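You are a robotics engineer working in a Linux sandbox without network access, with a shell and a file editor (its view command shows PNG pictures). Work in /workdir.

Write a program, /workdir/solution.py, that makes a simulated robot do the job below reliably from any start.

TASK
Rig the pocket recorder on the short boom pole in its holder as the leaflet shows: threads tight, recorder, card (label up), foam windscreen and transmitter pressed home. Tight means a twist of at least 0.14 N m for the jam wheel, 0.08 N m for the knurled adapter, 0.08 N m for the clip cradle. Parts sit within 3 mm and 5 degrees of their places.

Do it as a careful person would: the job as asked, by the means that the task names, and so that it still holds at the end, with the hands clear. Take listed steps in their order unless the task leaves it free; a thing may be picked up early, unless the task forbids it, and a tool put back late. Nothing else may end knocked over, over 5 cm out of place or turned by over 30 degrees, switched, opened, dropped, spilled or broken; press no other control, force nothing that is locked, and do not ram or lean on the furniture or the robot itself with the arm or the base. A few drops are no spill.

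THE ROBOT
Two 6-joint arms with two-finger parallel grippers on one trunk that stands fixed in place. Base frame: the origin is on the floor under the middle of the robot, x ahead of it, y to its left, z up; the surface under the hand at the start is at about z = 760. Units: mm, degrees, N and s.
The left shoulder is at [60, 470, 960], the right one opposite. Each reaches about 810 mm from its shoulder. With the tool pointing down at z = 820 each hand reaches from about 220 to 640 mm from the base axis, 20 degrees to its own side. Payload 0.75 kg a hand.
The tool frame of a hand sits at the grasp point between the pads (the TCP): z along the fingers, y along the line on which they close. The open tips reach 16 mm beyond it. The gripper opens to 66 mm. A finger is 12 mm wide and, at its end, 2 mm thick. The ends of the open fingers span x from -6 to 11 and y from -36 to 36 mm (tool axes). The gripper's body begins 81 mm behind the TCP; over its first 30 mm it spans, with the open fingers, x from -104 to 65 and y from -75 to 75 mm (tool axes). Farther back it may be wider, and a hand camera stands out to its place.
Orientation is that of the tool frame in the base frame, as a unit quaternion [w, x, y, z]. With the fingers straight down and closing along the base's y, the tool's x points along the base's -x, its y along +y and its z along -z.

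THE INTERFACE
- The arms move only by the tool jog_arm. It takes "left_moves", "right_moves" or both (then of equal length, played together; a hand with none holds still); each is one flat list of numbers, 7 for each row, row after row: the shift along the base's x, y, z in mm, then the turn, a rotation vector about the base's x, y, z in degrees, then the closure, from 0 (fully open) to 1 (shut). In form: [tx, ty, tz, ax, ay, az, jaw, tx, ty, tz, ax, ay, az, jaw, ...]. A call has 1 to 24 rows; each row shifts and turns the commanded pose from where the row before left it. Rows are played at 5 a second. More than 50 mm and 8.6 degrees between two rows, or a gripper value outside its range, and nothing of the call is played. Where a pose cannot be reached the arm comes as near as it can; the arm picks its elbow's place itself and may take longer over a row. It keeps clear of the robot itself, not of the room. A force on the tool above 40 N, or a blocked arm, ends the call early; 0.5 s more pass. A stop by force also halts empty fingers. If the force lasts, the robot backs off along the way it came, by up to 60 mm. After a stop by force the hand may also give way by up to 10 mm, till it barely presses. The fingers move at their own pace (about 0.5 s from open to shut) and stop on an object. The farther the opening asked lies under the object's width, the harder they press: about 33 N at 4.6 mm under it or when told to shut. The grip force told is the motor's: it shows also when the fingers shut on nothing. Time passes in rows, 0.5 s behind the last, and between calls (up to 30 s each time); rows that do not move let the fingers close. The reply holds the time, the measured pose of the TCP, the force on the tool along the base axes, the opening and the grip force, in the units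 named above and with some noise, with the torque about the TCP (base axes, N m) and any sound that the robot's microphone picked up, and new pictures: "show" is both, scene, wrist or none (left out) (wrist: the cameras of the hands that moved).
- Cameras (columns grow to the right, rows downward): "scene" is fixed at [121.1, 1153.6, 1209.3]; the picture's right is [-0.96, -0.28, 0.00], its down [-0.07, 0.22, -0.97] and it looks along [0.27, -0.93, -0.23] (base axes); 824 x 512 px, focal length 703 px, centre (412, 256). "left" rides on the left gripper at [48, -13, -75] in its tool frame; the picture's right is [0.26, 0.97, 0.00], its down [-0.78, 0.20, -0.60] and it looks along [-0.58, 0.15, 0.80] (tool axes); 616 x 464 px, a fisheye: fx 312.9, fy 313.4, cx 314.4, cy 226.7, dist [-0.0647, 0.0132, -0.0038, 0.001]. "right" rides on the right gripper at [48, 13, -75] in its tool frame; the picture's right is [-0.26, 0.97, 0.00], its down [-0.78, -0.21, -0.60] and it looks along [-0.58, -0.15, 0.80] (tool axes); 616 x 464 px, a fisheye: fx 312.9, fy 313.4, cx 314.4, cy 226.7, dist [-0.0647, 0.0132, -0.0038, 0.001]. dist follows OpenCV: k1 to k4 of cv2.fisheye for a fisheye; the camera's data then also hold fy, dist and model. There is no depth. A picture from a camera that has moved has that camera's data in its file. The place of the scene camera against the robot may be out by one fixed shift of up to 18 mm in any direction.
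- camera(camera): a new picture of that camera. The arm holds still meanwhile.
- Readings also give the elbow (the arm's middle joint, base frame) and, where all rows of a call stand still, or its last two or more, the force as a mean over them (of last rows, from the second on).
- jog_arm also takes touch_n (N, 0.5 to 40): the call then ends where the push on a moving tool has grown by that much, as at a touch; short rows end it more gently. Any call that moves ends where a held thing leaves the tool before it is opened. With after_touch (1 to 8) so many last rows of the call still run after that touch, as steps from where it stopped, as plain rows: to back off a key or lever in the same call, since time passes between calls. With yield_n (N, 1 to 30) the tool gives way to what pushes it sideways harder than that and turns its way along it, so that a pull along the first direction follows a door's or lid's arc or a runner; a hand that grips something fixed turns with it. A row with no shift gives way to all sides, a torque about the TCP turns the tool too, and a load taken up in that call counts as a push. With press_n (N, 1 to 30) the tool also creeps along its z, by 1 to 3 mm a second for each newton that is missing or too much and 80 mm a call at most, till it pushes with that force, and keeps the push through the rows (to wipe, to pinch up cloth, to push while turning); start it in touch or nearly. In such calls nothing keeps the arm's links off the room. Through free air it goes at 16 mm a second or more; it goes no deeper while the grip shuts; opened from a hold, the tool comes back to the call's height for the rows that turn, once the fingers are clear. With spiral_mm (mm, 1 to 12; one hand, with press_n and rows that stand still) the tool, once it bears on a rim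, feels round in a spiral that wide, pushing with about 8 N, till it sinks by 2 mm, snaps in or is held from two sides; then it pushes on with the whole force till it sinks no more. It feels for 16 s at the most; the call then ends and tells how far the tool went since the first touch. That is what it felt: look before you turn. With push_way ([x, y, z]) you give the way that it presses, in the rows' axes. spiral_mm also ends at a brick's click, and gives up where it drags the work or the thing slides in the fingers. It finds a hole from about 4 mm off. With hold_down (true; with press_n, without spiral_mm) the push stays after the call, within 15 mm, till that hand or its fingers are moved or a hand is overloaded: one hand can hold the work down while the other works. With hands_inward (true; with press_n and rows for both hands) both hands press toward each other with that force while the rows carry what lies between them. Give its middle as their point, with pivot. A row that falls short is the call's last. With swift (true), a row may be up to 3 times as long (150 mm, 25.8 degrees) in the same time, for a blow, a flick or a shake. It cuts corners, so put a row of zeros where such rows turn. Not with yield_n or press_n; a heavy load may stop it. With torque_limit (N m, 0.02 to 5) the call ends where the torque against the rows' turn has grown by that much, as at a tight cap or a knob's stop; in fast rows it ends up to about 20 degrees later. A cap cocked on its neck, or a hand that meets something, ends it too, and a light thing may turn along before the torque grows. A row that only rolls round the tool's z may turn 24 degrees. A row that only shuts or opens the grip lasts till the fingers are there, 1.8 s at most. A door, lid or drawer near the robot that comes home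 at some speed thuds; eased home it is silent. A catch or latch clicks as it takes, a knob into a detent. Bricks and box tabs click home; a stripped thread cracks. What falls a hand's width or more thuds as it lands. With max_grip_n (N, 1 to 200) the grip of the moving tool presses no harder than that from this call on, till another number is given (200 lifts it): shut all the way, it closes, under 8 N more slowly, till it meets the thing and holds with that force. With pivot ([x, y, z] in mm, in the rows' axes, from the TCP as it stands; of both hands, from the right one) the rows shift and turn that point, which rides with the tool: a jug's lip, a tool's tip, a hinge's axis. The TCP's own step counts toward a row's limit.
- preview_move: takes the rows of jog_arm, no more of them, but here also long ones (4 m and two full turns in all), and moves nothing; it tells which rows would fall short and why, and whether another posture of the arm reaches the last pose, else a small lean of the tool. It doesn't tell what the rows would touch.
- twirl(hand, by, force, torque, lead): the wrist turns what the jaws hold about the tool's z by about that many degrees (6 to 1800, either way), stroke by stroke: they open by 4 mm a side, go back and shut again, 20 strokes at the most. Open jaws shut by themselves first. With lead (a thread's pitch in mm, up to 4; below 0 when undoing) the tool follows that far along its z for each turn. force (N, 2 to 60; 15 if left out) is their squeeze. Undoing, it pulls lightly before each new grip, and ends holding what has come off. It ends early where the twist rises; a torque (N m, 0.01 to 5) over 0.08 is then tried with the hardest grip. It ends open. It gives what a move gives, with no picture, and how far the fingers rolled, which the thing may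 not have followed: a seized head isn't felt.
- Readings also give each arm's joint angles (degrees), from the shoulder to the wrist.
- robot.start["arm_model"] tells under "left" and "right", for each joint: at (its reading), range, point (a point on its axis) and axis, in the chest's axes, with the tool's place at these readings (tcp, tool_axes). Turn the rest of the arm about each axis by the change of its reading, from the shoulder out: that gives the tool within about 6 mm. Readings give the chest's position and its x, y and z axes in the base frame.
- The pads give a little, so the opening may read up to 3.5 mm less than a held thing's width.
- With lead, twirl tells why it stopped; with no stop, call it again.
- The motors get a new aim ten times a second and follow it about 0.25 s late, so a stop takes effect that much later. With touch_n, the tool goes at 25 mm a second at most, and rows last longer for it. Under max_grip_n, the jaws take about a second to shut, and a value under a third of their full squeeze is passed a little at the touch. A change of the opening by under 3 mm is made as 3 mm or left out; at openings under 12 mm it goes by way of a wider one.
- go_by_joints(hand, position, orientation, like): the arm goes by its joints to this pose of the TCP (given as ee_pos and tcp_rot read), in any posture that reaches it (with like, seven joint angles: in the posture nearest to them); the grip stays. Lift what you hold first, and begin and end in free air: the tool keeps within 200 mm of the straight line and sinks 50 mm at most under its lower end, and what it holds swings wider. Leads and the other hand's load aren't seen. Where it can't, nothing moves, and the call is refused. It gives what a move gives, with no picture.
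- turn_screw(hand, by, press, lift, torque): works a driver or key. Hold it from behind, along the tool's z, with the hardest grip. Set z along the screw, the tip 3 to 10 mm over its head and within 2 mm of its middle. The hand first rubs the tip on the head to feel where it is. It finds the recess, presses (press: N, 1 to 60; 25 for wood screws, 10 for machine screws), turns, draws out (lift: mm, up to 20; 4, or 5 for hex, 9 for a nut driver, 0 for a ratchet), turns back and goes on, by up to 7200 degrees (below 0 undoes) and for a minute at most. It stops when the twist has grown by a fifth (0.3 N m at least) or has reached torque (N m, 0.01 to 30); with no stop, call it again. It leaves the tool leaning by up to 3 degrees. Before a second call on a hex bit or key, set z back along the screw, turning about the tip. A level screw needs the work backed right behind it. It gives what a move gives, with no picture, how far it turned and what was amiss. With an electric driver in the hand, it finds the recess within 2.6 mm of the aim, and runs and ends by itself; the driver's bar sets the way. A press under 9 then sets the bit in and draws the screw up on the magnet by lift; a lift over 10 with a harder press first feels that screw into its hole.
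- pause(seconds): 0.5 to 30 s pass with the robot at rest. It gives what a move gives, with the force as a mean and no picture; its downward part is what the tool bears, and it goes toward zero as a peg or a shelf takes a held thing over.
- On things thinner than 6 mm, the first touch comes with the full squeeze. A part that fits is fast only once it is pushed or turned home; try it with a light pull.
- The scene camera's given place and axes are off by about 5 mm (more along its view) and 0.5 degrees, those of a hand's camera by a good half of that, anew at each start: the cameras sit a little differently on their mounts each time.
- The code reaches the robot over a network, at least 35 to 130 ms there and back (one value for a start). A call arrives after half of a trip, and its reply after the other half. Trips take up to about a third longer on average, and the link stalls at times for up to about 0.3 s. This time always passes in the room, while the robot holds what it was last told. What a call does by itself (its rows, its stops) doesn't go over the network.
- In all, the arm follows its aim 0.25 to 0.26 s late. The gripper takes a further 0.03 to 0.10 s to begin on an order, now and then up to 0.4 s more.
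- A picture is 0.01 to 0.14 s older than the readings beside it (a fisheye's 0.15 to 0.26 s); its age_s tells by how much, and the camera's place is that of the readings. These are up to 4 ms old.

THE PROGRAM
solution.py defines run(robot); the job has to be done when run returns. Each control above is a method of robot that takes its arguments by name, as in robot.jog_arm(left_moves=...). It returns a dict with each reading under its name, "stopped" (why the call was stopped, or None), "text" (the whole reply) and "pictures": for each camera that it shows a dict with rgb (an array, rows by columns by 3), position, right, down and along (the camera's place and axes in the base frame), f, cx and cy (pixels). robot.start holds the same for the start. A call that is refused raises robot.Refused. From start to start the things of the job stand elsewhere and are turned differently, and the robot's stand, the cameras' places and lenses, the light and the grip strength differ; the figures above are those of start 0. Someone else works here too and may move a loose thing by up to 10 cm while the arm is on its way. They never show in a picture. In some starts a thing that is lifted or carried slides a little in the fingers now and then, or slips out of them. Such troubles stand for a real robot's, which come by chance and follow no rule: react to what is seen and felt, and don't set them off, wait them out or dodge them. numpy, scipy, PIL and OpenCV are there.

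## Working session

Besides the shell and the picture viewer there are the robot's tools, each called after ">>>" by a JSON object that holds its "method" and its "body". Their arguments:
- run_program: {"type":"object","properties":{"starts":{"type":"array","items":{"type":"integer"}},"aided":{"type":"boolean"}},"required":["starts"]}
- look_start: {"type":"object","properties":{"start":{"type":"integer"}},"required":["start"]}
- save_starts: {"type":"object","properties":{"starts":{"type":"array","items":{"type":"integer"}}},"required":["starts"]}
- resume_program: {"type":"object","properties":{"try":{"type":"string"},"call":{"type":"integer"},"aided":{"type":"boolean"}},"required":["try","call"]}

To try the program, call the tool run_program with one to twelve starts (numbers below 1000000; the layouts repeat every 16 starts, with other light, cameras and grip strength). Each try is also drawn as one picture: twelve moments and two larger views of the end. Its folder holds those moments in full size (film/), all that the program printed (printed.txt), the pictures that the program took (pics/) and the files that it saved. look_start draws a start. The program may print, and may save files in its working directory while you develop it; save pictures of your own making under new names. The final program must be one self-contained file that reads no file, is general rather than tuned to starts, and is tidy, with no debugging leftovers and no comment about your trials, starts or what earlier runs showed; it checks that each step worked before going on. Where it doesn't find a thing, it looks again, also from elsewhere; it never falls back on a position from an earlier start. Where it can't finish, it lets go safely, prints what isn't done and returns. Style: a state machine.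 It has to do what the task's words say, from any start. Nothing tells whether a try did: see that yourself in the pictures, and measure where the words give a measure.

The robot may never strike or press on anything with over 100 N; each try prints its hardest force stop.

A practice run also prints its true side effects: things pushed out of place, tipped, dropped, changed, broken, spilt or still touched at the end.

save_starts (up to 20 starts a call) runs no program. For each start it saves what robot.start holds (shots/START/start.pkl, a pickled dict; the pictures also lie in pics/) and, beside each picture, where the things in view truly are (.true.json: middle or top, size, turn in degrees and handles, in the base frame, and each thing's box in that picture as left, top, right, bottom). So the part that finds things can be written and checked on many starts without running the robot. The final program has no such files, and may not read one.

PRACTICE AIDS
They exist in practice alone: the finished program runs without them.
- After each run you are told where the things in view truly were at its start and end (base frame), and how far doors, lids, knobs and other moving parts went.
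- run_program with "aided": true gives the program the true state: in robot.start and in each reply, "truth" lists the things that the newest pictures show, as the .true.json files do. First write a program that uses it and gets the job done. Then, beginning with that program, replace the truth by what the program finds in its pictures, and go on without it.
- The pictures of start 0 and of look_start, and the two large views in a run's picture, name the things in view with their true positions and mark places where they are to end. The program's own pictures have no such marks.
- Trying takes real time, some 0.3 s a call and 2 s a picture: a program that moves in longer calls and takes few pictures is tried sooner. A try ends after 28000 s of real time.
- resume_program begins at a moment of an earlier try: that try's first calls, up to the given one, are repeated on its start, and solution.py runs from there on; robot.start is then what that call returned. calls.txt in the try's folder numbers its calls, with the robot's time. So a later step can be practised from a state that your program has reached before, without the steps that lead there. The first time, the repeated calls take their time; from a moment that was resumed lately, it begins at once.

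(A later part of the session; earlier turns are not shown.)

```bash
cd /workdir; cat src/90_machine.py; cat src/70_handling.py
```

```text
# ----------------------------------------------------------------------------------------------------------------------
# The state machine
# ----------------------------------------------------------------------------------------------------------------------
# State: (action, its arguments, the next state, the state to go back to if the part is not where it was put).
STATES = {
    "find the parts": (Rigger.take_stock, (), "start the wheel", None),
    "start the wheel": (Rigger.start_thread, ("wheel",), "tighten the wheel", None),
    "tighten the wheel": (Rigger.run_down, ("wheel",), "start the adapter", "start the wheel"),
    "start the adapter": (Rigger.start_thread, ("adapter",), "tighten the adapter", None),
    "tighten the adapter": (Rigger.run_down, ("adapter",), "start the cradle", "start the adapter"),
    "start the cradle": (Rigger.start_thread, ("cradle",), "tighten the cradle", None),
    "tighten the cradle": (Rigger.tighten_cradle, (), "set in the recorder", "start the cradle"),
    "set in the recorder": (Rigger.insert, ("recorder",), "press the recorder home", None),
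    "press the recorder home": (Rigger.press_home, ("recorder",), "set in the card", "set in the recorder"),
    "set in the card": (Rigger.insert, ("card",), "press the card home", "set in the recorder"),
    "press the card home": (Rigger.press_home, ("card",), "set on the foam", "set in the card"),
    "set on the foam": (Rigger.insert, ("foam",), "press the foam home", "set in the recorder"),
    "press the foam home": (Rigger.press_home, ("foam",), "set in the transmitter", "set on the foam"),
    "set in the transmitter": (Rigger.insert, ("transmitter",), "press the transmitter home", "set in the recorder"),
    "press the transmitter home": (Rigger.press_home, ("transmitter",), "leave the rig tight", "set in the transmitter"),
    "leave the rig tight": (Rigger.keep_tight, (True,), None, "set in the recorder"),
}
TRIES = 6


def work(rigger, state):
    """Go through the states; a state that fails is tried again. Gives the state that could not be done, if any."""
    failures = dict.fromkeys(STATES, 0)
    while state:
        action, arguments, following, earlier = STATES[state]
        enter_state(rigger, state)
        try:
            action(rigger, *arguments)
            state = following
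        except (Trouble, ArithmeticError, LookupError, ValueError, cv2.error) as trouble:
            print("%s: %s" % (state, trouble))
            note('TROUBLE', CALLS[0], state, trouble, '' if isinstance(trouble, Trouble) else 'Error ' + traceback.format_exc())
            failures[state] += 1
            rigger.upset.update(arguments)
            rigger.let_go(keep=failures[state] % 2 == 1 and failures[state] < TRIES and not isinstance(trouble, Slid))
            if failures[state] == TRIES:
                return state
            if isinstance(trouble, Lost) and earlier:
                state = earlier
    return None


def run(robot):
    rigger = Rigger(robot)
    stuck = work(rigger, "find the parts")
    rigger.clear_hands()
    print("Not done: " + ", ".join(list(STATES)[list(STATES).index(stuck):]) if stuck else "The recorder is rigged.")
# ----------------------------------------------------------------------------------------------------------------------
# Taking parts, and setting them down where another grip is needed
# ----------------------------------------------------------------------------------------------------------------------
PAD, TIP = 4.0, 15.5
CAMERA_PLACE = (48.0, 0.0, -75.0)
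# How far a part may shift and turn in the fingers before it has to be taken anew.
SLIDES = {"card": (np.inf, np.inf), "foam": (10.0, 20.0)}
# Where a fallen part can be pinched, along which of its axes, and how wide it is there.
PINCH_POINTS = {"wheel": [((0, 0, 7.5), 0, 47.0)], "adapter": [],
                "cradle": [((0, -30, 27), 0, 58.4), ((0, 0, 9.7), 2, 19.5)],
                "recorder": [((0, 8, 15), 0, 52.0), ((0, 8, 15.1), 2, 30.2)],
                "card": [((0, 0, z), 0, 24.0) for z in (16, 9, 26)] + [((x, 0, 16), 2, 32.0) for x in (0, -6)],
                "foam": [((0, 0, 24), 0, 58.0), ((0, 0, 24), 1, 42.6)],
                "transmitter": [((0, 0, 31), 0, 20.0), ((0, 0, 31), 1, 16.2)]}
# A part gets from one side to another by way of standing on its end.
ON_END = {"cradle": [EY], "recorder": [EY], "foam": [EZ], "transmitter": [-EZ]}
# A card that lies flat is laid on the recorder with its end sticking out, to be taken by its faces.
SHELF = pose((3.0, 27.5, 31.5), np.column_stack([EY, EZ, EX]))


def pinches(point, turns, bite):
    """Tool frames with the pads at a point and the finger tips `bite` mm beyond it."""
    pad = np.stack(np.broadcast_arrays(PAD, 0.0, TIP - np.asarray(bite, float)), axis=-1)
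    return pose(point - (turns @ pad[..., None])[..., 0], turns)


def ring_grips(turns, low, high):
    """Grips round an upright cylinder between two heights, with the finger tips just over the lower one."""
    upright, sideways = np.abs(turns[..., 2, 2]), np.abs(turns[..., 2, 0])
    height = np.minimum(high - 2.0, low + 1.2 + 5.0 * upright + 5.0 * sideways)
    bite = np.maximum((height - low - 1.2 - 5.0 * sideways) / upright, 1.5)
    return pinches(np.multiply.outer(height, EZ), turns, bite)


def grips(name):
    """The ways to hold a part, as tool frames in the part's axes, and how much each is worse than the best."""
    def family(azimuths, leans):
        azimuth, lean, spin = corners(azimuths, leans, (0.0, 180.0)).T
        return tool_turns(azimuth, lean, spin), np.abs(lean)

    if name == "wheel":
        turns, lean = family(np.arange(0, 360, 15), np.arange(0, 50, 8))
        return ring_grips(turns, 0.0, WHEEL_HEIGHT), lean / 45.0
    if name == "adapter":
        turns, lean = map(np.concatenate, zip(family(np.arange(0, 360, 30), (0, 10, 20, 30, 40)),
                                              family((-90, 90), np.r_[44:60:3, 60:140:10])))
        return pinches(9.0 * EZ, turns, 6.0), np.maximum(lean / 60.0, (lean - 45.0) / 8.0)
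    if name == "cradle":
        turns, lean = family((90, -90), np.arange(0, 62, 4))
        return pinches((0.0, -22.0, 27.0), turns, 5.0), lean / 45.0
    if name == "recorder":
        turns, lean = family((90, -90), np.arange(0, 50, 4))
        return pinches((0.0, -3.0, 18.0), turns, 8.0), lean / 45.0
    if name == "card":
        turns, lean = family((0, 180), np.arange(0, 50, 4))
        return pinches((0.0, 0.0, 28.0), turns, 3.0), lean / 40.0
    turns, lean = family((-90, 90), np.arange(36, 140, 4))
    if name == "foam":
        return pinches((0.0, 0.0, 28.0), turns, 7.0), np.abs(lean - 75.0) / 60.0
    tools = pinches((0.0, 0.0, 36.0), turns, 3.0)
    plug_hidden = np.clip((10.0 - apply(tools, [CAMERA_PLACE])[:, 0, 2]) / 25.0, 0.0, None)
    return tools, np.abs(lean - 70.0) / 60.0 + plug_hidden


def turning_grips(name):
    """More ways to hold a part that has fallen, good only for laying it down anew: (tool frames, width) for each."""
    families = []
    for point, axis, width in PINCH_POINTS[name]:
        sense, angle, _ = corners((1, -1), np.arange(0, 360, 6), (0,)).T
        turns = np.roll(np.eye(3), axis - 1, axis=0) @ about(2, 90.0 - 90.0 * sense) @ about(1, angle)
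        if name == "card":
            turns = turns[np.abs(turns[:, 1, 2]) > 0.7]
        families.append((pinches(point, turns, -2.0 - 4.0 * np.abs(turns[:, 1, 0]) if name == "card" else 4.0), width))
    return families


def jaw_for(width):
    return min(OPEN, width + 16.0)


class Handler(Bench):
    def __init__(self, robot):
        super().__init__(robot)
        self.holds, self.slides = {}, dict.fromkeys(WIDTHS, 0)

    def ease(self, hand, tools, jaw, boxes):
        """How comfortably a hand passes through rows of tool frames (... x steps x 4 x 4): -inf if it cannot."""
        q = hand.calibration.joints(tools)
        slack = hand.kinematics.slack(q).min(axis=-1)
        good = (slack > 3.0) & (np.abs(np.diff(q, axis=-2)).max(axis=(-1, -2)) < 60.0)
        ease = np.full(slack.shape, -np.inf)
        if good.any():
            balls = hand_balls(jaw)
            balls[:, 3] += np.clip((TIP - balls[:, 2] - 10.0) / 12.0, 0.0, 6.0)
            room = room_for(tools[good], balls, boxes).min(axis=-1) - 1.5
            floor = room_for(tools[good], balls, FLOORS).min(axis=-1)
            elbow, wrist = q[good][..., 2].min(axis=-1) - hand.kinematics.crank, q[good][..., 4].min(axis=-1)
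            ease[good] = np.where((room > 0.0) & (floor > 0.0), np.minimum(slack[good] / 12.0, 1.5) + np.minimum(room / 6.0, 1.0)
                                  + np.minimum(wrist / 40.0, 0.7) - np.maximum(0.0, 45.0 - elbow) / 15.0, -np.inf)
        return ease

    def ease_of_taking(self, hand, name, frames, tools, width):
        """The same for taking a part from each of some places (or leaving it there) by each of some grips.
        The fingers come from above and close as level as the part lies; only the card's faces may be taken flat."""
        at = frames[:, None] @ tools
        askew = norm(frames[:, 2, :3] - nearest_up(name, frames))[:, None]
        usable = ((np.abs(at[..., 2, 1]) < 0.1 + askew) & (at[..., 2, 2] < -0.2)) | (width == WIDTHS["card"])
        at, ease = at[usable], np.full(usable.shape, -np.inf)
        steps = np.stack([at @ pose((0.0, 0.0, -50.0)), at, shifted(at, (0.0, 0.0, 35.0))], axis=1)
        boxes = self.boxes(name, "recorder" if name == "card" else name)
        ease[usable] = self.ease(hand, steps, jaw_for(width), boxes) - (1.0 + at[:, 2, 2])
        return ease

    def free_places(self, name, lying):
        """Frames in which a part that was `lying` so could be left, and how much each is worse than the best."""
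        ups, places, costs = UPS[name][:1 + (name == "adapter")] * (name != "card"), [], []
        if name in self.upset and name not in ("wheel", "adapter"):
            ups = np.unique(ups + ON_END.get(name, []) + [nearest_up(name, lying)], axis=0)
        for up in ups:
            frames = resting(name, up, self.random.uniform(-1.0, 1.0, (1200, 2)) * BOARD_HALF,
                             self.random.uniform(-180.0, 180.0, 1200))
            points = apply(frames, inner_points(name))
            room = np.minimum(clearance(points, 0.0, self.boxes(name)),
                              20.0 + (BOARD_HALF - np.abs(points[..., :2])).min(axis=(1, 2)))
            best = np.argsort(-np.minimum(room, 30.0), kind="stable")[:200]
            places += list(frames[best[room[best] > min(24.0, room.max() - 8.0)]])
            costs += [1.0 * (norm(up - np.array(UPS[name])).min() > 0.1)] * (len(places) - len(costs))
        if name == "card":
            shelves = [swung(SHELF, apply(SHELF, middle_of(name)), yaw * EZ) for yaw in (0.0, 8.0, -8.0)]
            places += list(self.parts["recorder"] @ np.array(shelves + [flipped(name, shelf, EZ) for shelf in shelves]))
            costs += [0.0, 0.5, 0.5] * 2
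        return np.array(places), np.array(costs)

    def plan(self, name, ways, without=()):
        """How to get a part along one of several ways (frames x steps): (hand, grip, width, way, None) if one grip
        will do, else (hand, grip, width, None, place) for the first of the places where it has to be set down.
        None if no grip reaches the part."""
        (tools, cost), width, here = grips(name), WIDTHS[name], self.parts[name][None]
        boxes, at_goal, best = self.boxes(name, *without), {}, (-np.inf, None)
        for hand in self.hands.values():
            ease = self.ease(hand, ways[None] @ tools[:, None, None], width + 8.0, boxes) - cost[:, None]
            total, at_goal[hand] = ease + self.ease_of_taking(hand, name, here, tools, width).T, ease.max(axis=1)
            grip, way = np.unravel_index(total.argmax(), total.shape)
            if total[grip, way] > best[0]:
                best = (total[grip, way], (hand, tools[grip], width, ways[way], None))
        if best[0] > 3.5 or (name == "card" and best[1]):
            return best[1]
        places, costs = self.free_places(name, here[0])
        families = [(tools, width)] + turning_grips(name) * (name in self.upset)
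        tables = [(hand, *family, self.ease_of_taking(hand, name, np.concatenate([here, places]), *family))
                  for family in families for hand in self.hands.values()]
        worth = np.max([(ease[1:] + at_goal[hand]).max(axis=1) for hand, _, _, ease in tables[:2]], axis=0)
        for _ in range(4):
            for hand, tools, width, ease in tables:
                leaving = (worth - costs - 1.8)[:, None] + 0.25 * (ease[1:] - 3.0)
                total = leaving.max(axis=0) + 0.25 * (ease - 3.0)
                worth, grip = np.maximum(worth, total[1:].max(axis=1)), total[0].argmax()
                if total[0, grip] > best[0]:
                    best = (total[0, grip], (hand, tools[grip], width, None, places[leaving[:, grip].argmax()]))
        return best[1]

    def move_neighbour(self, name):
        """Set aside a loose part that lies close to this one. False if there is none that can be taken."""
        points = apply(self.parts[name], outer_points(name))
        gaps = {other: clearance(points, 0.0, boxes_at(frame, BOUNDS[other])) for other, frame in self.parts.items()
                if other in WIDTHS and other not in (name, "card") and frame[2, 3] < STUD_SHOULDER - 10.0}
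        for other in sorted((other for other in gaps if gaps[other] < 25.0), key=gaps.get):
            self.find(other)
            (places, costs), (tools, _), best = self.free_places(other, self.parts[other]), grips(other), (-np.inf,)
            for hand in self.hands.values():
                ease = self.ease_of_taking(hand, other, np.concatenate([[self.parts[other]], places]), tools, WIDTHS[other])
                total = ease[0] + ease[1:] - costs[:, None]
                place, grip = np.unravel_index(total.argmax(), total.shape)
                best = max(best, (total.max(), hand, tools[grip], places[place]), key=lambda option: option[0])
            if np.isfinite(best[0]):
                note('aside', other, best[0], best[3][:3, 3])
                self.lift(best[1], other, best[2], WIDTHS[other])
                self.set_down(best[1], best[3])
                return True
        return False

    def shove(self, name):
        """Push a part toward more room with the tips of the shut fingers."""
        points, ways = apply(self.parts[name], outer_points(name)), about(2, np.arange(0.0, 360.0, 15.0))[:, :, 0]
        moved = points + np.array([0.0, 15.0, 30.0, 45.0])[:, None, None] * ways[:, None, None]
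        room = np.minimum(clearance(moved, 0.0, self.boxes(name) + boxes_at(self.parts["holder"], OVERHANG)),
                          (BOARD_HALF - np.abs(moved[..., :2])).min(axis=(2, 3)))
        worth = np.minimum(room[:, -1] - room[:, 0], 40.0) / 10.0 + np.minimum(room.min(axis=1) - room[:, 0] + 1.0, 0.0)
        starts = points.mean(axis=0) + (((points - points.mean(axis=0)) @ ways.T).min(axis=0) - 12.0)[:, None] * ways
        starts[:, 2] = points[:, 2].min() + np.clip(0.3 * np.ptp(points[:, 2]), 0.5, 8.0)
        turns = tool_turns(*corners(np.arange(0, 360, 30), np.arange(0, 71, 10), np.arange(0, 360, 90)).T)
        tools, best = pinches(starts[:, None], turns, 0.0), (-np.inf, None, None, None)
        ends = np.array([shifted(frames, 57.0 * way) for frames, way in zip(tools, ways)])
        for hand in self.hands.values():
            score = (self.ease(hand, np.stack([tools @ pose((0.0, 0.0, -45.0)), tools], axis=2), 0.0, self.boxes())
                     + self.ease(hand, np.stack([tools, ends], axis=2), 0.0, self.boxes(name))) / 2.0
            score += worth[:, None] + self.random.normal(0.0, 0.3, (len(ways), 1))
            index = np.unravel_index(score.argmax(), score.shape)
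            best = max(best, (score[index], hand, tools[index], ways[index[0]]), key=lambda option: option[0])
        _, hand, start, way = best
        if hand is None:
            raise Trouble("no grip reaches the " + name)
        tip = np.array([PAD, 0.0, TIP])
        note('shove', name, hand.side, way, start[:3, 2], best[0])
        self.travel(hand, hand.calibration.joints(start @ pose((0.0, 0.0, -45.0))), 0.0)
        hand.look()
        hand.slide(start @ pose((0.0, 0.0, -4.0)), 6.0)
        hand.settle(start, tip, EZ, across=2.0, along=0.7)
        for length in np.linspace(12.0, 57.0, 6):
            hand.slide(shifted(start, length * way), 3.0, free=False)
            note('   shoved', hand.miss(shifted(start, length * way), tip))
            if hand.stopped or hand.miss(shifted(start, length * way), tip)[:3] @ way > 7.0:
                break
        self.parts[name] = shifted(self.parts[name], (length - 12.0) * way)
        self.upset.add(name)
        hand.slide(shifted(hand.tool, -5.0 * way), 4.0, free=False)
        self.withdraw(hand)
        hand.grip(OPEN)

    def inspect(self, hand, carried=False):
        """Look how the load sits in the fingers; a large change is believed only if it fits clearly better.
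        A load that has been `carried` may have slid far."""
        def fit_from(seat, shift, angle, reaches):
            return Fit([picture], pieces, picture.tool @ seat,
                       loose_in_world(seat, (shift, 0.5, shift), (angle / 3.5, angle, angle / 3.5), pad), reaches, covers)

        def support(seat):
            edges = Edges(picture, pieces, picture.tool @ seat, 8)
            return edges.strength.sum() / (edges.count + 30.0) if edges.count else 0.0

        def slid(seat, since):
            change = seat @ inverse(since)
            return norm(apply(change, pad) - pad), norm(turn_of(change[:3, :3]))

        def merit(fit):
            return fit.quality - np.dot(slid(inverse(picture.tool) @ fit.frame, before), (0.002, 0.0015))

        def better(fit, seats, margin):
            other = max((fit_from(seat, 3.0, 6.0, (14, 9, 6, 4, 3, 2, 2)) for seat in seats), key=merit)
            note('   tight/wide', round(fit.quality, 2), round(other.quality, 2), round(other.seen, 2), step_to(fit.frame, other.frame))
            return other if merit(other) > merit(fit) + margin and other.seen > 0.5 * fit.seen else fit

        picture, name, before, pad = hand.look(), hand.load, hand.seat, np.array([PAD, 0.0, 10.0])
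        squash = max(0.0, 1.0 - (hand.gap + 1.4) / hand.width) * before[1, :3] ** 2
        pieces = held_pieces(name, squash, unit(apply(inverse(before), hand.calibration.mount[:3, 3]) - middle_of(name)))
        covers = self.covers("holder", "stud", "wheel", "adapter") if name in ("card", "transmitter") else ()
        fit = fit_from(before, 1.0, 2.2, (5, 3, 2, 2))
        fit = better(fit, [shifted(before, shift) for shift in 4.0 * np.array([0 * EX, EX, -EX, EZ, -EZ])], 0.07)
        if carried and fit.quality < 0.55:
            angles = np.arange(-24, 25, 12) if name == "foam" else np.arange(-60, 61, 12)
            seats = [shifted(swung(before, pad, angle * EY), (x, 0.0, z))
                     for x, z, angle in corners(np.arange(-12, 13, 4), np.arange(-8, 17, 4), angles)]
            fit = better(fit, sorted(seats, key=support)[-12:], 0.09 + 0.04 * self.slides[name])
        note('inspect', name, step_to(before, inverse(picture.tool) @ fit.frame), round(fit.quality, 2), round(fit.seen, 2), hand.gap, off_truth(self, name, fit.frame))
        if fit.quality > 0.25:
            hand.seat = inverse(picture.tool) @ fit.frame
        if carried and np.any(np.array(slid(hand.seat, hand.meant_seat)) > SLIDES.get(name, (6.0, 12.0))):
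            self.slides[name] += 1
            raise Slid("the %s has slid in the fingers" % name)
        return picture

    def take(self, hand, name, grip, width):
        """Close the fingers on a part where a last picture shows it."""
        self.travel(hand, hand.calibration.joints(self.parts[name] @ grip @ pose((0.0, 0.0, -50.0))), OPEN)
        if not self.refit(name, [hand.look()]):
            raise Trouble("the %s is no longer where it was" % name)
        goal, pad = self.parts[name] @ grip, np.array([PAD, 0.0, TIP - 5.0])
        near = goal @ pose((0.0, 0.0, -22.0))
        hand.slide(near, jaw=jaw_for(width))
        hand.settle(near, pad, goal[:3, 1], across=3.0, along=1.2)
        hand.slide(goal, 5.0)
        hand.settle(goal, pad, EZ, across=1.6, along=1.0)
        note('take', name, hand.miss(goal, pad), hand.force)
        if norm(hand.miss(goal, pad)[:3]) > 5.0:
            raise Trouble("the fingers did not get round the " + name)
        by_edges = name == "card" and width > WIDTHS[name]
        for _ in range(2 * by_edges):
            hand.plunge(shifted(goal, -4.5 * EZ), pad, -EZ, force=0.5)
        hand.grip(0.0, 6.0 if by_edges else 15.0 if name == "foam" else 200.0)
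        if not hand.holds(name, width):
            raise Trouble("the fingers missed the " + name)
        hand.load, hand.width, hand.taken_from = name, width, self.parts.pop(name)
        hand.seat = inverse(hand.tool) @ hand.taken_from
        hand.seat[1, 3] = inverse(grip)[1, 3]
        hand.meant_seat = hand.seat if by_edges else inverse(grip)

    def lift(self, hand, name, grip, width):
        self.take(hand, name, grip, width)
        hand.slide(shifted(hand.tool, 35.0 * EZ), 7.0)
        self.inspect(hand, carried=True)

    def release(self, hand):
        name = hand.load
        hand.relax()
        self.parts[name], hand.load = squared_up(name, hand.part), None
        hand.grip(min(OPEN, hand.width + 12.0))
        self.withdraw(hand)

    def withdraw(self, hand, back=45.0):
        """Draw the open fingers back along themselves, or as near to that as the wrist allows."""
        tool = hand.tool
        paths = [hand.line(shifted(tool, length * unit(rise * EZ - tool[:3, 2])))
                 for length in (back, 0.6 * back) for rise in (0.0, 0.6, 2.0)]
        slacks = np.array([hand.kinematics.slack(path).min() for path in paths])
        hand.follow(paths[np.argmax(np.minimum(slacks, 0.0))])

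    def set_down(self, hand, place):
        def over(height):
            return shifted(place, height * EZ) @ inverse(hand.seat)

        self.travel(hand, hand.calibration.joints(over(25.0)))
        self.inspect(hand)
        hand.slide(over(7.0), 5.0)
        hand.settle(over(5.0), np.array([PAD, 0.0, TIP]), across=0.8, tries=3)
        hand.slide(over(-0.8), 3.0, free=False)
        self.release(hand)

    def fetch(self, name, ways, without=()):
        """Get a part into a hand that can take it along one of the ways. Gives that hand and way."""
        for hand in self.hands.values():
            if hand.load == name and name in self.holds:
                ease = self.ease(hand, ways @ inverse(hand.seat), WIDTHS[name] + 8.0, self.boxes(name, *without))
                return hand, ways[ease.argmax()]
        self.free_hands()
        self.holds.pop(name, None)
        for _ in range(8):
            self.find(name)
            plan = self.plan(name, ways, without)
            if plan is None:
                if not self.move_neighbour(name):
                    self.shove(name)
                continue
            hand, grip, width, way, place = plan
            note('plan', name, hand.side, 'grip', grip[:3, 2], grip[:3, 0], width, 'relay' if way is None else 'direct', None if place is None else (place[:3, 3], place[2, :3]))
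            self.lift(hand, name, grip, width)
            if way is not None:
                self.holds[name] = hand, grip
                return hand, way
            self.set_down(hand, place)
        raise Trouble("found no good grip on the " + name)

    def put_away(self, hand):
        """Set the load down close by, as near to its resting attitude as the hand can bring it, or where it was."""
        def lowest(frames):
            return apply(frames, solid_points(name))[..., 2].min(axis=1)

        name, best = hand.load, (-np.inf, None)
        free, costs = self.free_places(name, hand.taken_from)
        for angle in (0.0, 12.0, -12.0, 25.0, -25.0, 40.0, -40.0)[:1 if name == "card" else None]:
            places = free @ swung(np.eye(4), middle_of(name), angle * hand.seat[1, :3])
            places[:, 2, 3] += lowest(free) - lowest(places)
            ease = self.ease_of_taking(hand, name, places, inverse(hand.seat)[None], hand.width)[:, 0]
            score = ease - costs - 0.004 * norm(places[:, :3, 3] - hand.part[:3, 3]) - abs(angle) / 8.0
            best = max(best, (score.max(), places[score.argmax()]), key=lambda option: option[0])
        self.set_down(hand, shifted(hand.taken_from, 4.0 * EZ) if best[1] is None else best[1])

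    def free_hands(self):
        for hand in self.hands.values():
            if hand.load:
                self.put_away(hand)

    def let_go(self, keep):
        """After trouble: set down what is held, unless it is to be kept, and bring the open hand into free air."""
        for side in list(self.out):
            hand = self.hands[side]
            try:
                if hand.load and hand.holds(hand.load, hand.width):
                    if keep:
                        continue
                    self.put_away(hand)
            except Trouble as trouble:
                print("while setting down: %s" % trouble)
            if hand.load:
                self.parts[hand.load], hand.load = resting(hand.load, UPS[hand.load][0], hand.part[:2, 3], 0.0), None
            try:
                hand.relax()
                hand.grip(min(OPEN, hand.gap + 12.0))
                self.withdraw(hand)
                hand.grip(OPEN)
            except Trouble as trouble:
                print("while letting go: %s" % trouble)

    def clear_hands(self):
        for side in list(self.out):
            try:
                self.park(self.hands[side])
            except Trouble:
                self.withdraw(self.hands[side], 60.0)
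```

```bash
cd /workdir; cat src/55_hand.py; cat src/45_fitting.py
```

```text
# ----------------------------------------------------------------------------------------------------------------------
# One arm with its gripper and camera
# ----------------------------------------------------------------------------------------------------------------------
OPEN = 66.0


def sag(q):
    """How far the command must lie from a posture to hold it against gravity."""
    upper, fore, _ = gravity_levers(q)
    none = np.zeros_like(upper)
    return np.stack([none, -0.95 * upper - 0.58 * fore, -0.55 * fore, none, none, none], axis=-1)


def row_between(first, second):
    return np.r_[second[:3, 3] - first[:3, 3], turn_of(second[:3, :3] @ first[:3, :3].T)]


def tolerances(way, across, along, angle):
    """The matrix that scales an error (shift and turn) by what may be missed across a way, along it and in angle."""
    metric = np.eye(6) / angle
    metric[:3, :3] = np.outer(way, way) / along + (np.eye(3) - np.outer(way, way)) / across
    return metric


class Hand:
    """Friction gives each joint a dead band round its command; every move takes that band up ahead of the joint."""
    PLAY = np.array([0.25, 0.65, 0.52, 0.23, 0.12, 0.28])
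    STIFFNESS = np.array([1.2, 3.0, 4.5, 1.8, 1.6, 1.0])
    JUMPINESS, MOST_STRAIN = 0.2, 6.6

    def __init__(self, robot, side, board):
        self.robot, self.side = robot, side
        self.kinematics = Kinematics(robot.start["arm_model"][side], robot.start["chest position"])
        self.calibration = Calibration(self.kinematics, side, board)
        self.sounds = ""
        self.read(robot.start)
        self.aim = self.q + sag(self.q)
        self.jaw = OPEN
        self.squeeze = self.told_squeeze = 200.0
        self.gain = np.ones(3, np.float32)
        self.load, self.width = None, 0.0
        self.seat = self.meant_seat = self.taken_from = np.eye(4)

    def read(self, reply):
        self.time = reply["time"]
        self.angles, self.q = reply[self.side + "_joint angles"], self.kinematics.read(reply, self.side)
        self.gap = reply[self.side + "_finger_gap"]
        self.pinch = reply[self.side + "_finger_force"]
        self.force = np.array(reply[self.side + "_ft_force"])
        self.moment = np.array(reply[self.side + "_moment"])
        self.stopped, self.text = reply.get("stopped"), reply.get("text", "")
        self.sounds += self.text.partition("heard:")[2].partition("\n")[0]

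    @property
    def tool(self):
        return self.calibration.tool(self.q)

    @property
    def part(self):
        return self.tool @ self.seat

    @property
    def twist(self):
        """The torque against a clockwise turn about the vertical, with the friction of the last joint."""
        return (self.moment @ self.tool[:3, 2]) / self.tool[2, 2]

    def joints(self, frames):
        """Readings for tool frames near the present posture, with what the latest picture showed."""
        return self.calibration.joints(inverse(self.calibration.remainder(self.q)) @ frames)

    def send(self, aims, jaw):
        """Play commanded postures, one to a row (more where a row would be too long). True if all were played."""
        steps, last = [], self.aim
        for aim in aims:
            row = row_between(*self.kinematics.forward(np.array([last, aim])))
            count = int(max(norm(row[:3]) / 44.0, norm(row[3:]) / 8.0, np.abs(aim - last).max() / 14.0)) + 1
            steps += [last + (aim - last) * (k + 1) / count for k in range(count)]
            last = aim
        for first in range(0, len(steps), 24):
            part = steps[first:first + 24]
            frames = self.kinematics.forward(np.array([self.aim] + part))
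            rows = [np.r_[row_between(a, b), np.clip(1.0 - jaw / OPEN, 0.0, 1.0)] for a, b in zip(frames, frames[1:])]
            order = {self.side + "_moves": np.ravel(rows).tolist()}
            if self.squeeze != self.told_squeeze:
                order["max_grip_n"] = self.squeeze
            try:
                self.read(self.robot.jog_arm(**order))
            except self.robot.Refused as refusal:
                raise Trouble("a move was refused: %s" % refusal)
            self.aim, self.jaw, self.told_squeeze = part[-1], jaw, self.squeeze
            cut_short = self.stopped or "as far as the arm can" in self.text
            if cut_short:
                self.hold_here()
            if self.load and not self.holds(self.load, self.width):
                raise Lost("the %s slipped out of the fingers" % self.load)
            if cut_short:
                return False
        return True

    def hold_here(self):
        """A call that was cut short leaves the command unknown: set it so that the arm stays where it is."""
        self.aim = self.q + sag(self.q)
        frame = self.kinematics.forward(self.aim)
        x, y, z, w = Rotation.from_matrix(frame[:3, :3]).as_quat().tolist()
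        try:
            self.robot.go_by_joints(hand=self.side, position=frame[:3, 3].tolist(), orientation=[w, x, y, z],
                                    like=self.angles)
        except self.robot.Refused:
            self.aim = self.q + 0.5 * sag(self.q)

    def holds(self, name, width):
        """Whether the opening of the shut fingers is that for a part of this width."""
        return (0.38 * width if name == "foam" else max(0.4, width - 6.0)) < self.gap < width + 3.5

    def strain(self, point, forces):
        """How far the command must run ahead of the joints for a point of the tool to push with these forces."""
        slope = jacobian(lambda q: apply(self.calibration.tool(q), point), self.q)[1]
        return np.degrees(np.asarray(forces, float) @ slope / 1000.0) / self.STIFFNESS

    def strongest(self, point, way):
        """The hardest push along a way at which the arm does not yet count as blocked."""
        return self.MOST_STRAIN / np.abs(self.strain(point, way)).max()

    def follow(self, path, jaw=None, free=True, rest=0, strain=0.0):
        """Pass through postures, one to a row. In `free` air the outcome corrects what is known of the command."""
        jaw = self.jaw if jaw is None else jaw
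        path = np.vstack([self.q, path])
        strain = np.broadcast_to(strain, path[1:].shape)
        ways, anchor, way = [], self.q, np.zeros(6)
        for q in path[1:]:
            moving = np.abs(q - anchor) > 0.1
            way, anchor = np.where(moving, np.sign(q - anchor), way), np.where(moving, q, anchor)
            ways.append(way)
        aims = list(path[1:] + sag(path[1:]) + np.array(ways) * self.PLAY + strain)
        aims = [self.q + sag(self.q) + 0.7 * ways[0] * self.PLAY + strain[0]] + aims + aims[-1:] * rest
        done = self.send(aims, jaw)
        if done and free:
            offset = self.aim - self.q - sag(self.q)
            went = way * (self.q - path[0]) > 0.15
            lash = np.where(went | (np.ptp(path, axis=0) > 2.0), way * self.PLAY, np.clip(offset, -self.PLAY, self.PLAY))
            self.aim = self.aim + 0.7 * (lash - offset)
        return done

    def line(self, goal, step=10.0, angle=4.0):
        """Postures along the straight way of the tool to a frame."""
        start = self.tool
        change = step_to(start, goal)
        count = int(max(norm(change[:3]) / step, norm(change[3:]) / angle)) + 1
        return self.joints(np.array([nudged(start, change * (k + 1) / count) for k in range(count)]))

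    def slide(self, goal, step=10.0, **options):
        path = self.line(goal, step)
        if self.kinematics.slack(path).min() < -8.0:
            raise Trouble("out of reach")
        return self.follow(path, **options)

    def miss(self, goal, point):
        return small_steps(self.tool @ pose(point), goal @ pose(point))

    def steering(self, point, metric, errors):
        """Joint steps that undo errors of a point of the tool. The large joints jerk, so few of them are used."""
        here = self.tool @ pose(point)
        slope = metric @ jacobian(lambda q: small_steps(here, self.calibration.tool(q) @ pose(point)), self.q)[1]
        errors, choices = np.atleast_2d(errors) @ metric, []
        for used in corners((0, 1), (0, 1), (0, 1)):
            part = slope * np.r_[used, 1, 1, 1]
            steps = errors @ part @ np.linalg.inv(part.T @ part + 0.05 * np.eye(6))
            jerks = (norm(part.T[:3]) ** 2).sum() * self.JUMPINESS ** 2 / 2
            choices.append((np.mean(norm(errors - steps @ part.T) ** 2) + jerks, steps))
        return min(choices, key=lambda choice: choice[0])[1]

    def settle(self, goal, point=np.zeros(3), way=EZ, across=0.8, along=1.5, angle=1.5, tries=6):
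        """Bring a point of the tool to its place within the tolerances across and along a way."""
        metric = tolerances(way, across, along, angle)
        for _ in range(tries):
            error = self.miss(goal, point)
            if norm(metric @ error) < 1.2:
                return True
            if not self.follow(self.q + self.steering(point, metric, error), rest=1):
                return False
        return norm(metric @ self.miss(goal, point)) < 2.0

    def plunge(self, goal, point, way, circles=(), force=0.0):
        """Press a point of the tool along a way toward its place, then rub round it in circles of these radii."""
        error = self.miss(goal, point)
        side = unit(np.cross(way, EX if abs(way[0]) < 0.8 else EY))
        rubs = [np.r_[radius * turn(way * angle) @ side, 0, 0, 0] for radius in circles for angle in range(0, 360, 45)]
        errors = np.array([0.5 * error, error] + [error + rub for rub in rubs] + [error] * bool(rubs))
        return self.follow(self.q + self.steering(point, tolerances(way, 0.4, 1.5, 2.0), errors), free=False, rest=1,
                           strain=self.strain(point, force * way))

    def push(self, goal, point, way, force, lead=1.5):
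        """Push a point of the tool along the line that leads to its place, with about that force."""
        ahead = self.miss(goal, point)[:3] @ way
        target = self.joints(shifted(goal, (lead - ahead) * way))
        self.follow([target], free=False, rest=2, strain=self.strain(point, force * way))
        return self.miss(goal, point)[:3] @ way

    def relax(self):
        """Stop pushing on whatever the tool touches."""
        self.follow([self.q], free=False)

    def wait(self, rows=1):
        return self.send([self.aim] * rows, self.jaw)

    def grip(self, jaw, squeeze=200.0):
        """Work the fingers and wait until they stand."""
        self.jaw = jaw
        if jaw < self.gap:
            self.squeeze = squeeze
        for _ in range(4):
            before = self.gap
            self.wait(2)
            pressing = jaw < self.gap and self.pinch > 0.7 * min(squeeze, 22.0)
            if pressing or abs(self.gap - jaw) < 1.5 or abs(self.gap - before) < 0.4:
                break
        self.squeeze = squeeze

    def look(self, cells=0):
        """A picture with the camera's true pose: from the grid where it shows, else from the joints."""
        self.wait(2)
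        picture = Picture(self.robot.camera(camera=self.side)["pictures"][self.side])
        picture.frame = self.tool @ self.calibration.mount
        picture.fingers = picture.hidden = paint(picture, finger_pieces(self.gap), self.tool, 14 if cells else 3)
        if self.load:
            picture.hidden = picture.hidden | paint(picture, SHAPES[self.load], self.tool @ self.seat, 8)
        green = is_green(picture.soft) & (picture.hidden == 0)
        if green.sum() > 8000:
            self.gain = (BOARD_GREEN / np.median(picture.soft[green], axis=0)).astype(np.float32)
        grid = GridFit(picture, picture.frame)
        if grid.solve(cells):
            doubt = 1.0 + 2.0 * (len(self.calibration.sightings) < 6)
            away = small_steps(picture.frame, grid.frame)
            if cells or (norm(away[:3]) < 5.0 * doubt and norm(away[3:]) < 1.5 * doubt):
                self.calibration.add_sighting(self.q, grid.frame, grid.information)
                picture.frame, picture.located = self.tool @ self.calibration.mount, True
                if grid.support > 400:
                    picture.frame = grid.frame
        picture.soft = picture.soft * self.gain
        picture.hidden = picture.fingers
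        picture.tool = picture.frame @ inverse(self.calibration.mount)
        return picture

    def find_fingers(self, picture):
        """Learn from the edges of the open fingers how the camera sits on the tool."""
        masked, picture.hidden = picture.hidden, np.zeros_like(picture.hidden)
        camera = inverse(self.calibration.mount)
        fingers = [Piece(apply(camera, piece.points), "dark") for piece in finger_pieces(self.gap)[:2]]
        fit = Fit([picture], fingers, picture.frame, loose(4.0, 0.5), (24, 16, 10, 6, 4, 3, 2, 2))
        picture.hidden = masked
        if fit.quality > 0.3:
            mount = inverse(fit.frame @ camera) @ picture.frame
            axes = np.kron(np.eye(2), mount[:3, :3])
            self.calibration.add_seat(mount, axes @ np.linalg.inv(fit.spread) @ axes.T)
        return fit
# ----------------------------------------------------------------------------------------------------------------------
# Fitting shapes to pictures
# ----------------------------------------------------------------------------------------------------------------------
def step_up(value, low, high):
    return np.clip((value - low) / (high - low), 0.0, 1.0)


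def tint_share(colour, tint):
    """How well colours (scaled so that the board has its usual green) match a tint, from 0 to 1."""
    red, green, blue = np.moveaxis(np.log(colour + 4.0), -1, 0)
    grey = (1 - step_up(green - np.maximum(red, blue), 0.07, 0.16)) * (1 - step_up(np.abs(red - blue), 0.25, 0.45))
    if tint == "red":
        return step_up(red - green, 0.15, 0.4) * step_up(blue - green, -0.5, -0.25)
    if tint == "brass":
        return step_up(green - blue, 0.33, 0.6) * step_up(green - red, -0.45, -0.3)
    if tint in ("yellow", "glaring yellow"):
        glare = step_up(np.minimum(red, green), 5.2, 5.4)
        return np.maximum(tint_share(colour, "brass"), glare * (0.5 if tint == "yellow" else 1.0))
    if tint == "glaring blue":
        return step_up(blue - red, 0.05, 0.2) * step_up(blue - green, -0.02, 0.08)
    if tint == "blue":
        return step_up(blue - red, 0.25, 0.5) * step_up(blue - green, 0.0, 0.15)
    if tint == "pale":
        return 0.3 * step_up(green, 3.2, 3.8) + 0.7 * grey * step_up(green, 3.6, 4.2)
    if tint == "steel":
        return 0.3 + 0.7 * grey
    if tint == "dark":
        return np.maximum(1 - step_up(green, 4.0, 5.0), 0.6 * grey * (1 - step_up(green, 5.0, 5.3)))
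    if tint == "bright":
        return step_up(green, 4.0, 5.0)
    return np.ones_like(red)


def dense(polygon, eye, spacing):
    """Points along a closed polygon, so many radians apart as seen from a point, and the directions there."""
    sides, sights = np.roll(polygon, -1, axis=0) - polygon, unit(polygon - eye)
    lengths = norm(np.roll(sights, -1, axis=0) - sights) + 1e-9
    ends = np.cumsum(lengths)
    places = np.arange(max(8, int(ends[-1] / spacing))) + 0.5
    places *= ends[-1] / len(places)
    index = np.searchsorted(ends, places)
    return polygon[index] + sides[index] * (1.0 - (ends[index] - places) / lengths[index])[:, None], unit(sides[index])


def paint(picture, pieces, frame, grow=0):
    """Mask of the pixels that solid pieces cover."""
    mask = np.zeros(picture.hidden.shape, np.uint8)
    eye = apply(inverse(frame), picture.frame[:3, 3])
    for piece in pieces:
        if piece.facing is None:
            outline = piece.outline(eye)
            sides = np.roll(outline, -1, axis=0) - outline
            points = (outline[:, None] + sides[:, None] * np.linspace(0, 1, 6, endpoint=False)[:, None]).reshape(-1, 3)
            cv2.fillPoly(mask, [picture.pixels(apply(frame, points)).round().astype(np.int32)], 1)
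    return cv2.dilate(mask, np.ones((2 * grow + 1, 2 * grow + 1), np.uint8))


class Edges:
    """The visible outline of a shape in one picture, and the edges that the picture shows near it."""

    def __init__(self, picture, pieces, frame, reach, covers=()):
        eye = apply(inverse(frame), picture.frame[:3, 3])
        points, ways, owners = [np.zeros((0, 3))], [np.zeros((0, 3))], [np.zeros(0, int)]
        for index, piece in enumerate(pieces):
            outline = piece.outline(eye)
            if len(outline) < 3 or piece.tint is None:
                continue
            spots, along = dense(outline, eye, 2.5 / picture.focal[0])
            free = np.ones(len(spots), bool)
            for other in pieces:
                if other is not piece and other.facing is None:
                    free &= ~other.covers(eye, spots, -0.3)
            points.append(spots[free])
            ways.append(along[free])
            owners.append(np.full(free.sum(), index))
        points, ways, owners = np.vstack(points), np.vstack(ways), np.concatenate(owners)
        self.whole = len(points)
        self.picture, self.count = picture, 0
        if not self.whole:
            return
        world = apply(frame, points)
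        pixels = picture.pixels(world)
        free = picture.shows(pixels) & (world[:, 2] > -0.5)
        for others, place in covers:
            back = inverse(place)
            for other in others:
                if other.facing is None:
                    free &= ~other.covers(apply(back, picture.frame[:3, 3]), apply(back, world), 0.5)
        self.points, self.owners, self.pixels = points[free], owners[free], pixels[free]
        self.count = int(free.sum())
        if not self.count:
            return
        tangent = unit(picture.pixels(apply(frame, self.points + 0.1 * ways[free])) - self.pixels)
        self.normals = np.stack([tangent[:, 1], -tangent[:, 0]], axis=1)
        self.search(pieces, tangent, reach)

    def search(self, pieces, tangent, reach):
        steps = np.arange(-reach - 2.0, reach + 2.01, 0.5)
        line = self.pixels[:, None] + steps[:, None] * self.normals[:, None]
        colour = sum(self.picture.sample(self.picture.soft, line + k * tangent[:, None]) for k in (-1, 0, 1)) / 3
        share = np.ones(colour.shape[:2])
        plain = np.zeros(self.count, bool)
        for index in np.unique(self.owners):
            mine = self.owners == index
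            share[mine] = tint_share(colour[mine], pieces[index].tint)
            plain[mine] = pieces[index].tint == "any"
        level = np.sqrt(colour)
        change = norm(level[:, 5:-3] - level[:, 3:-5])
        inside, outside = share[:, :-8], share[:, 8:]
        fitting = np.where(plain[:, None], 1.0, inside * (1.0 - 0.75 * outside))
        peak = np.zeros(change.shape, bool)
        peak[:, 1:-1] = (change[:, 1:-1] >= change[:, :-2]) & (change[:, 1:-1] > change[:, 2:])
        strength = peak * np.minimum(np.sqrt(change / 1.2), 1.3) * step_up(change, 0.1, 0.3) * fitting
        strength *= self.picture.sample(self.picture.hidden, line[:, 4:-4], cv2.INTER_NEAREST) == 0
        best = np.clip((strength * np.exp(-(steps[4:-4] / reach) ** 2)).argmax(axis=1), 1, change.shape[1] - 2)
        rows = np.arange(self.count)
        before, here, after = (change[rows, best + k] for k in (-1, 0, 1))
        self.offset = steps[4:-4][best] + 0.25 * np.clip((before - after) / (before - 2 * here + after - 1e-6), -1, 1)
        self.strength = np.minimum(strength[rows, best], 1.0)

    def slopes(self, frame):
        """Pixels that each point moves outward for a shift (mm) or turn (degrees) in the shape's own axes."""
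        moves = np.concatenate([np.broadcast_to(np.eye(3), (self.count, 3, 3)),
                                np.radians(np.cross(np.eye(3), self.points[:, None]))], axis=1)
        pixels = self.picture.pixels(apply(frame, self.points[:, None] + 0.05 * moves))
        return ((pixels - self.pixels[:, None]) * self.normals[:, None]).sum(axis=2) / 0.05


class Fit:
    """A shape's pose from one or more pictures. `spread` is the 6 x 6 covariance of the guess in the shape's axes."""

    def __init__(self, pictures, pieces, guess, spread, reaches=(10, 7, 5, 3, 2, 2), covers=()):
        self.frame, self.spread, self.quality, self.seen, self.count = guess, spread, 0.0, 0.0, 0
        prior = np.linalg.inv(spread)
        for reach in reaches:
            views = [Edges(picture, pieces, self.frame, reach, covers) for picture in pictures]
            views = [view for view in views if view.count >= 8]
            if not views:
                self.quality = self.seen = 0.0
                return
            slope = np.vstack([view.slopes(self.frame) for view in views])
            offset = np.concatenate([view.offset for view in views])
            strength = np.concatenate([view.strength for view in views])
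            away, step = step_to(guess, self.frame), np.zeros(6)
            for scale in (0.8 * reach, 0.5 * reach, 0.35 * reach, 0.35 * reach):
                weight = strength / (1 + ((offset - slope @ step) / scale) ** 2) ** 2 / (0.35 * reach + 0.3) ** 2
                information = (slope * weight[:, None]).T @ slope + prior
                step = np.linalg.solve(information, (slope * weight[:, None]).T @ offset - prior @ away)
            self.frame, self.spread = nudged(self.frame, step), np.linalg.inv(information)
            self.quality = float(np.mean(np.minimum(2 * strength, 1.0) * np.exp(-(offset - slope @ step) ** 2)))
            self.seen = max(view.count / view.whole for view in views)
            self.count = len(offset)


def loose(shift, turning):
    """Covariance from spreads along and about a shape's axes."""
    return np.diag(np.r_[np.broadcast_to(shift, 3), np.broadcast_to(turning, 3)].astype(float) ** 2)


def loose_in_world(frame, shift, turning, centre=None):
    """The same from spreads along and about the outer axes, with turns about a given centre."""
    change = np.eye(6)
    if centre is not None:
        change[:3, 3:] = np.radians(np.cross(np.eye(3), frame[:3, 3] - centre)).T
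    change = np.kron(np.eye(2), frame[:3, :3].T) @ change
    return change @ loose(shift, turning) @ change.T
```

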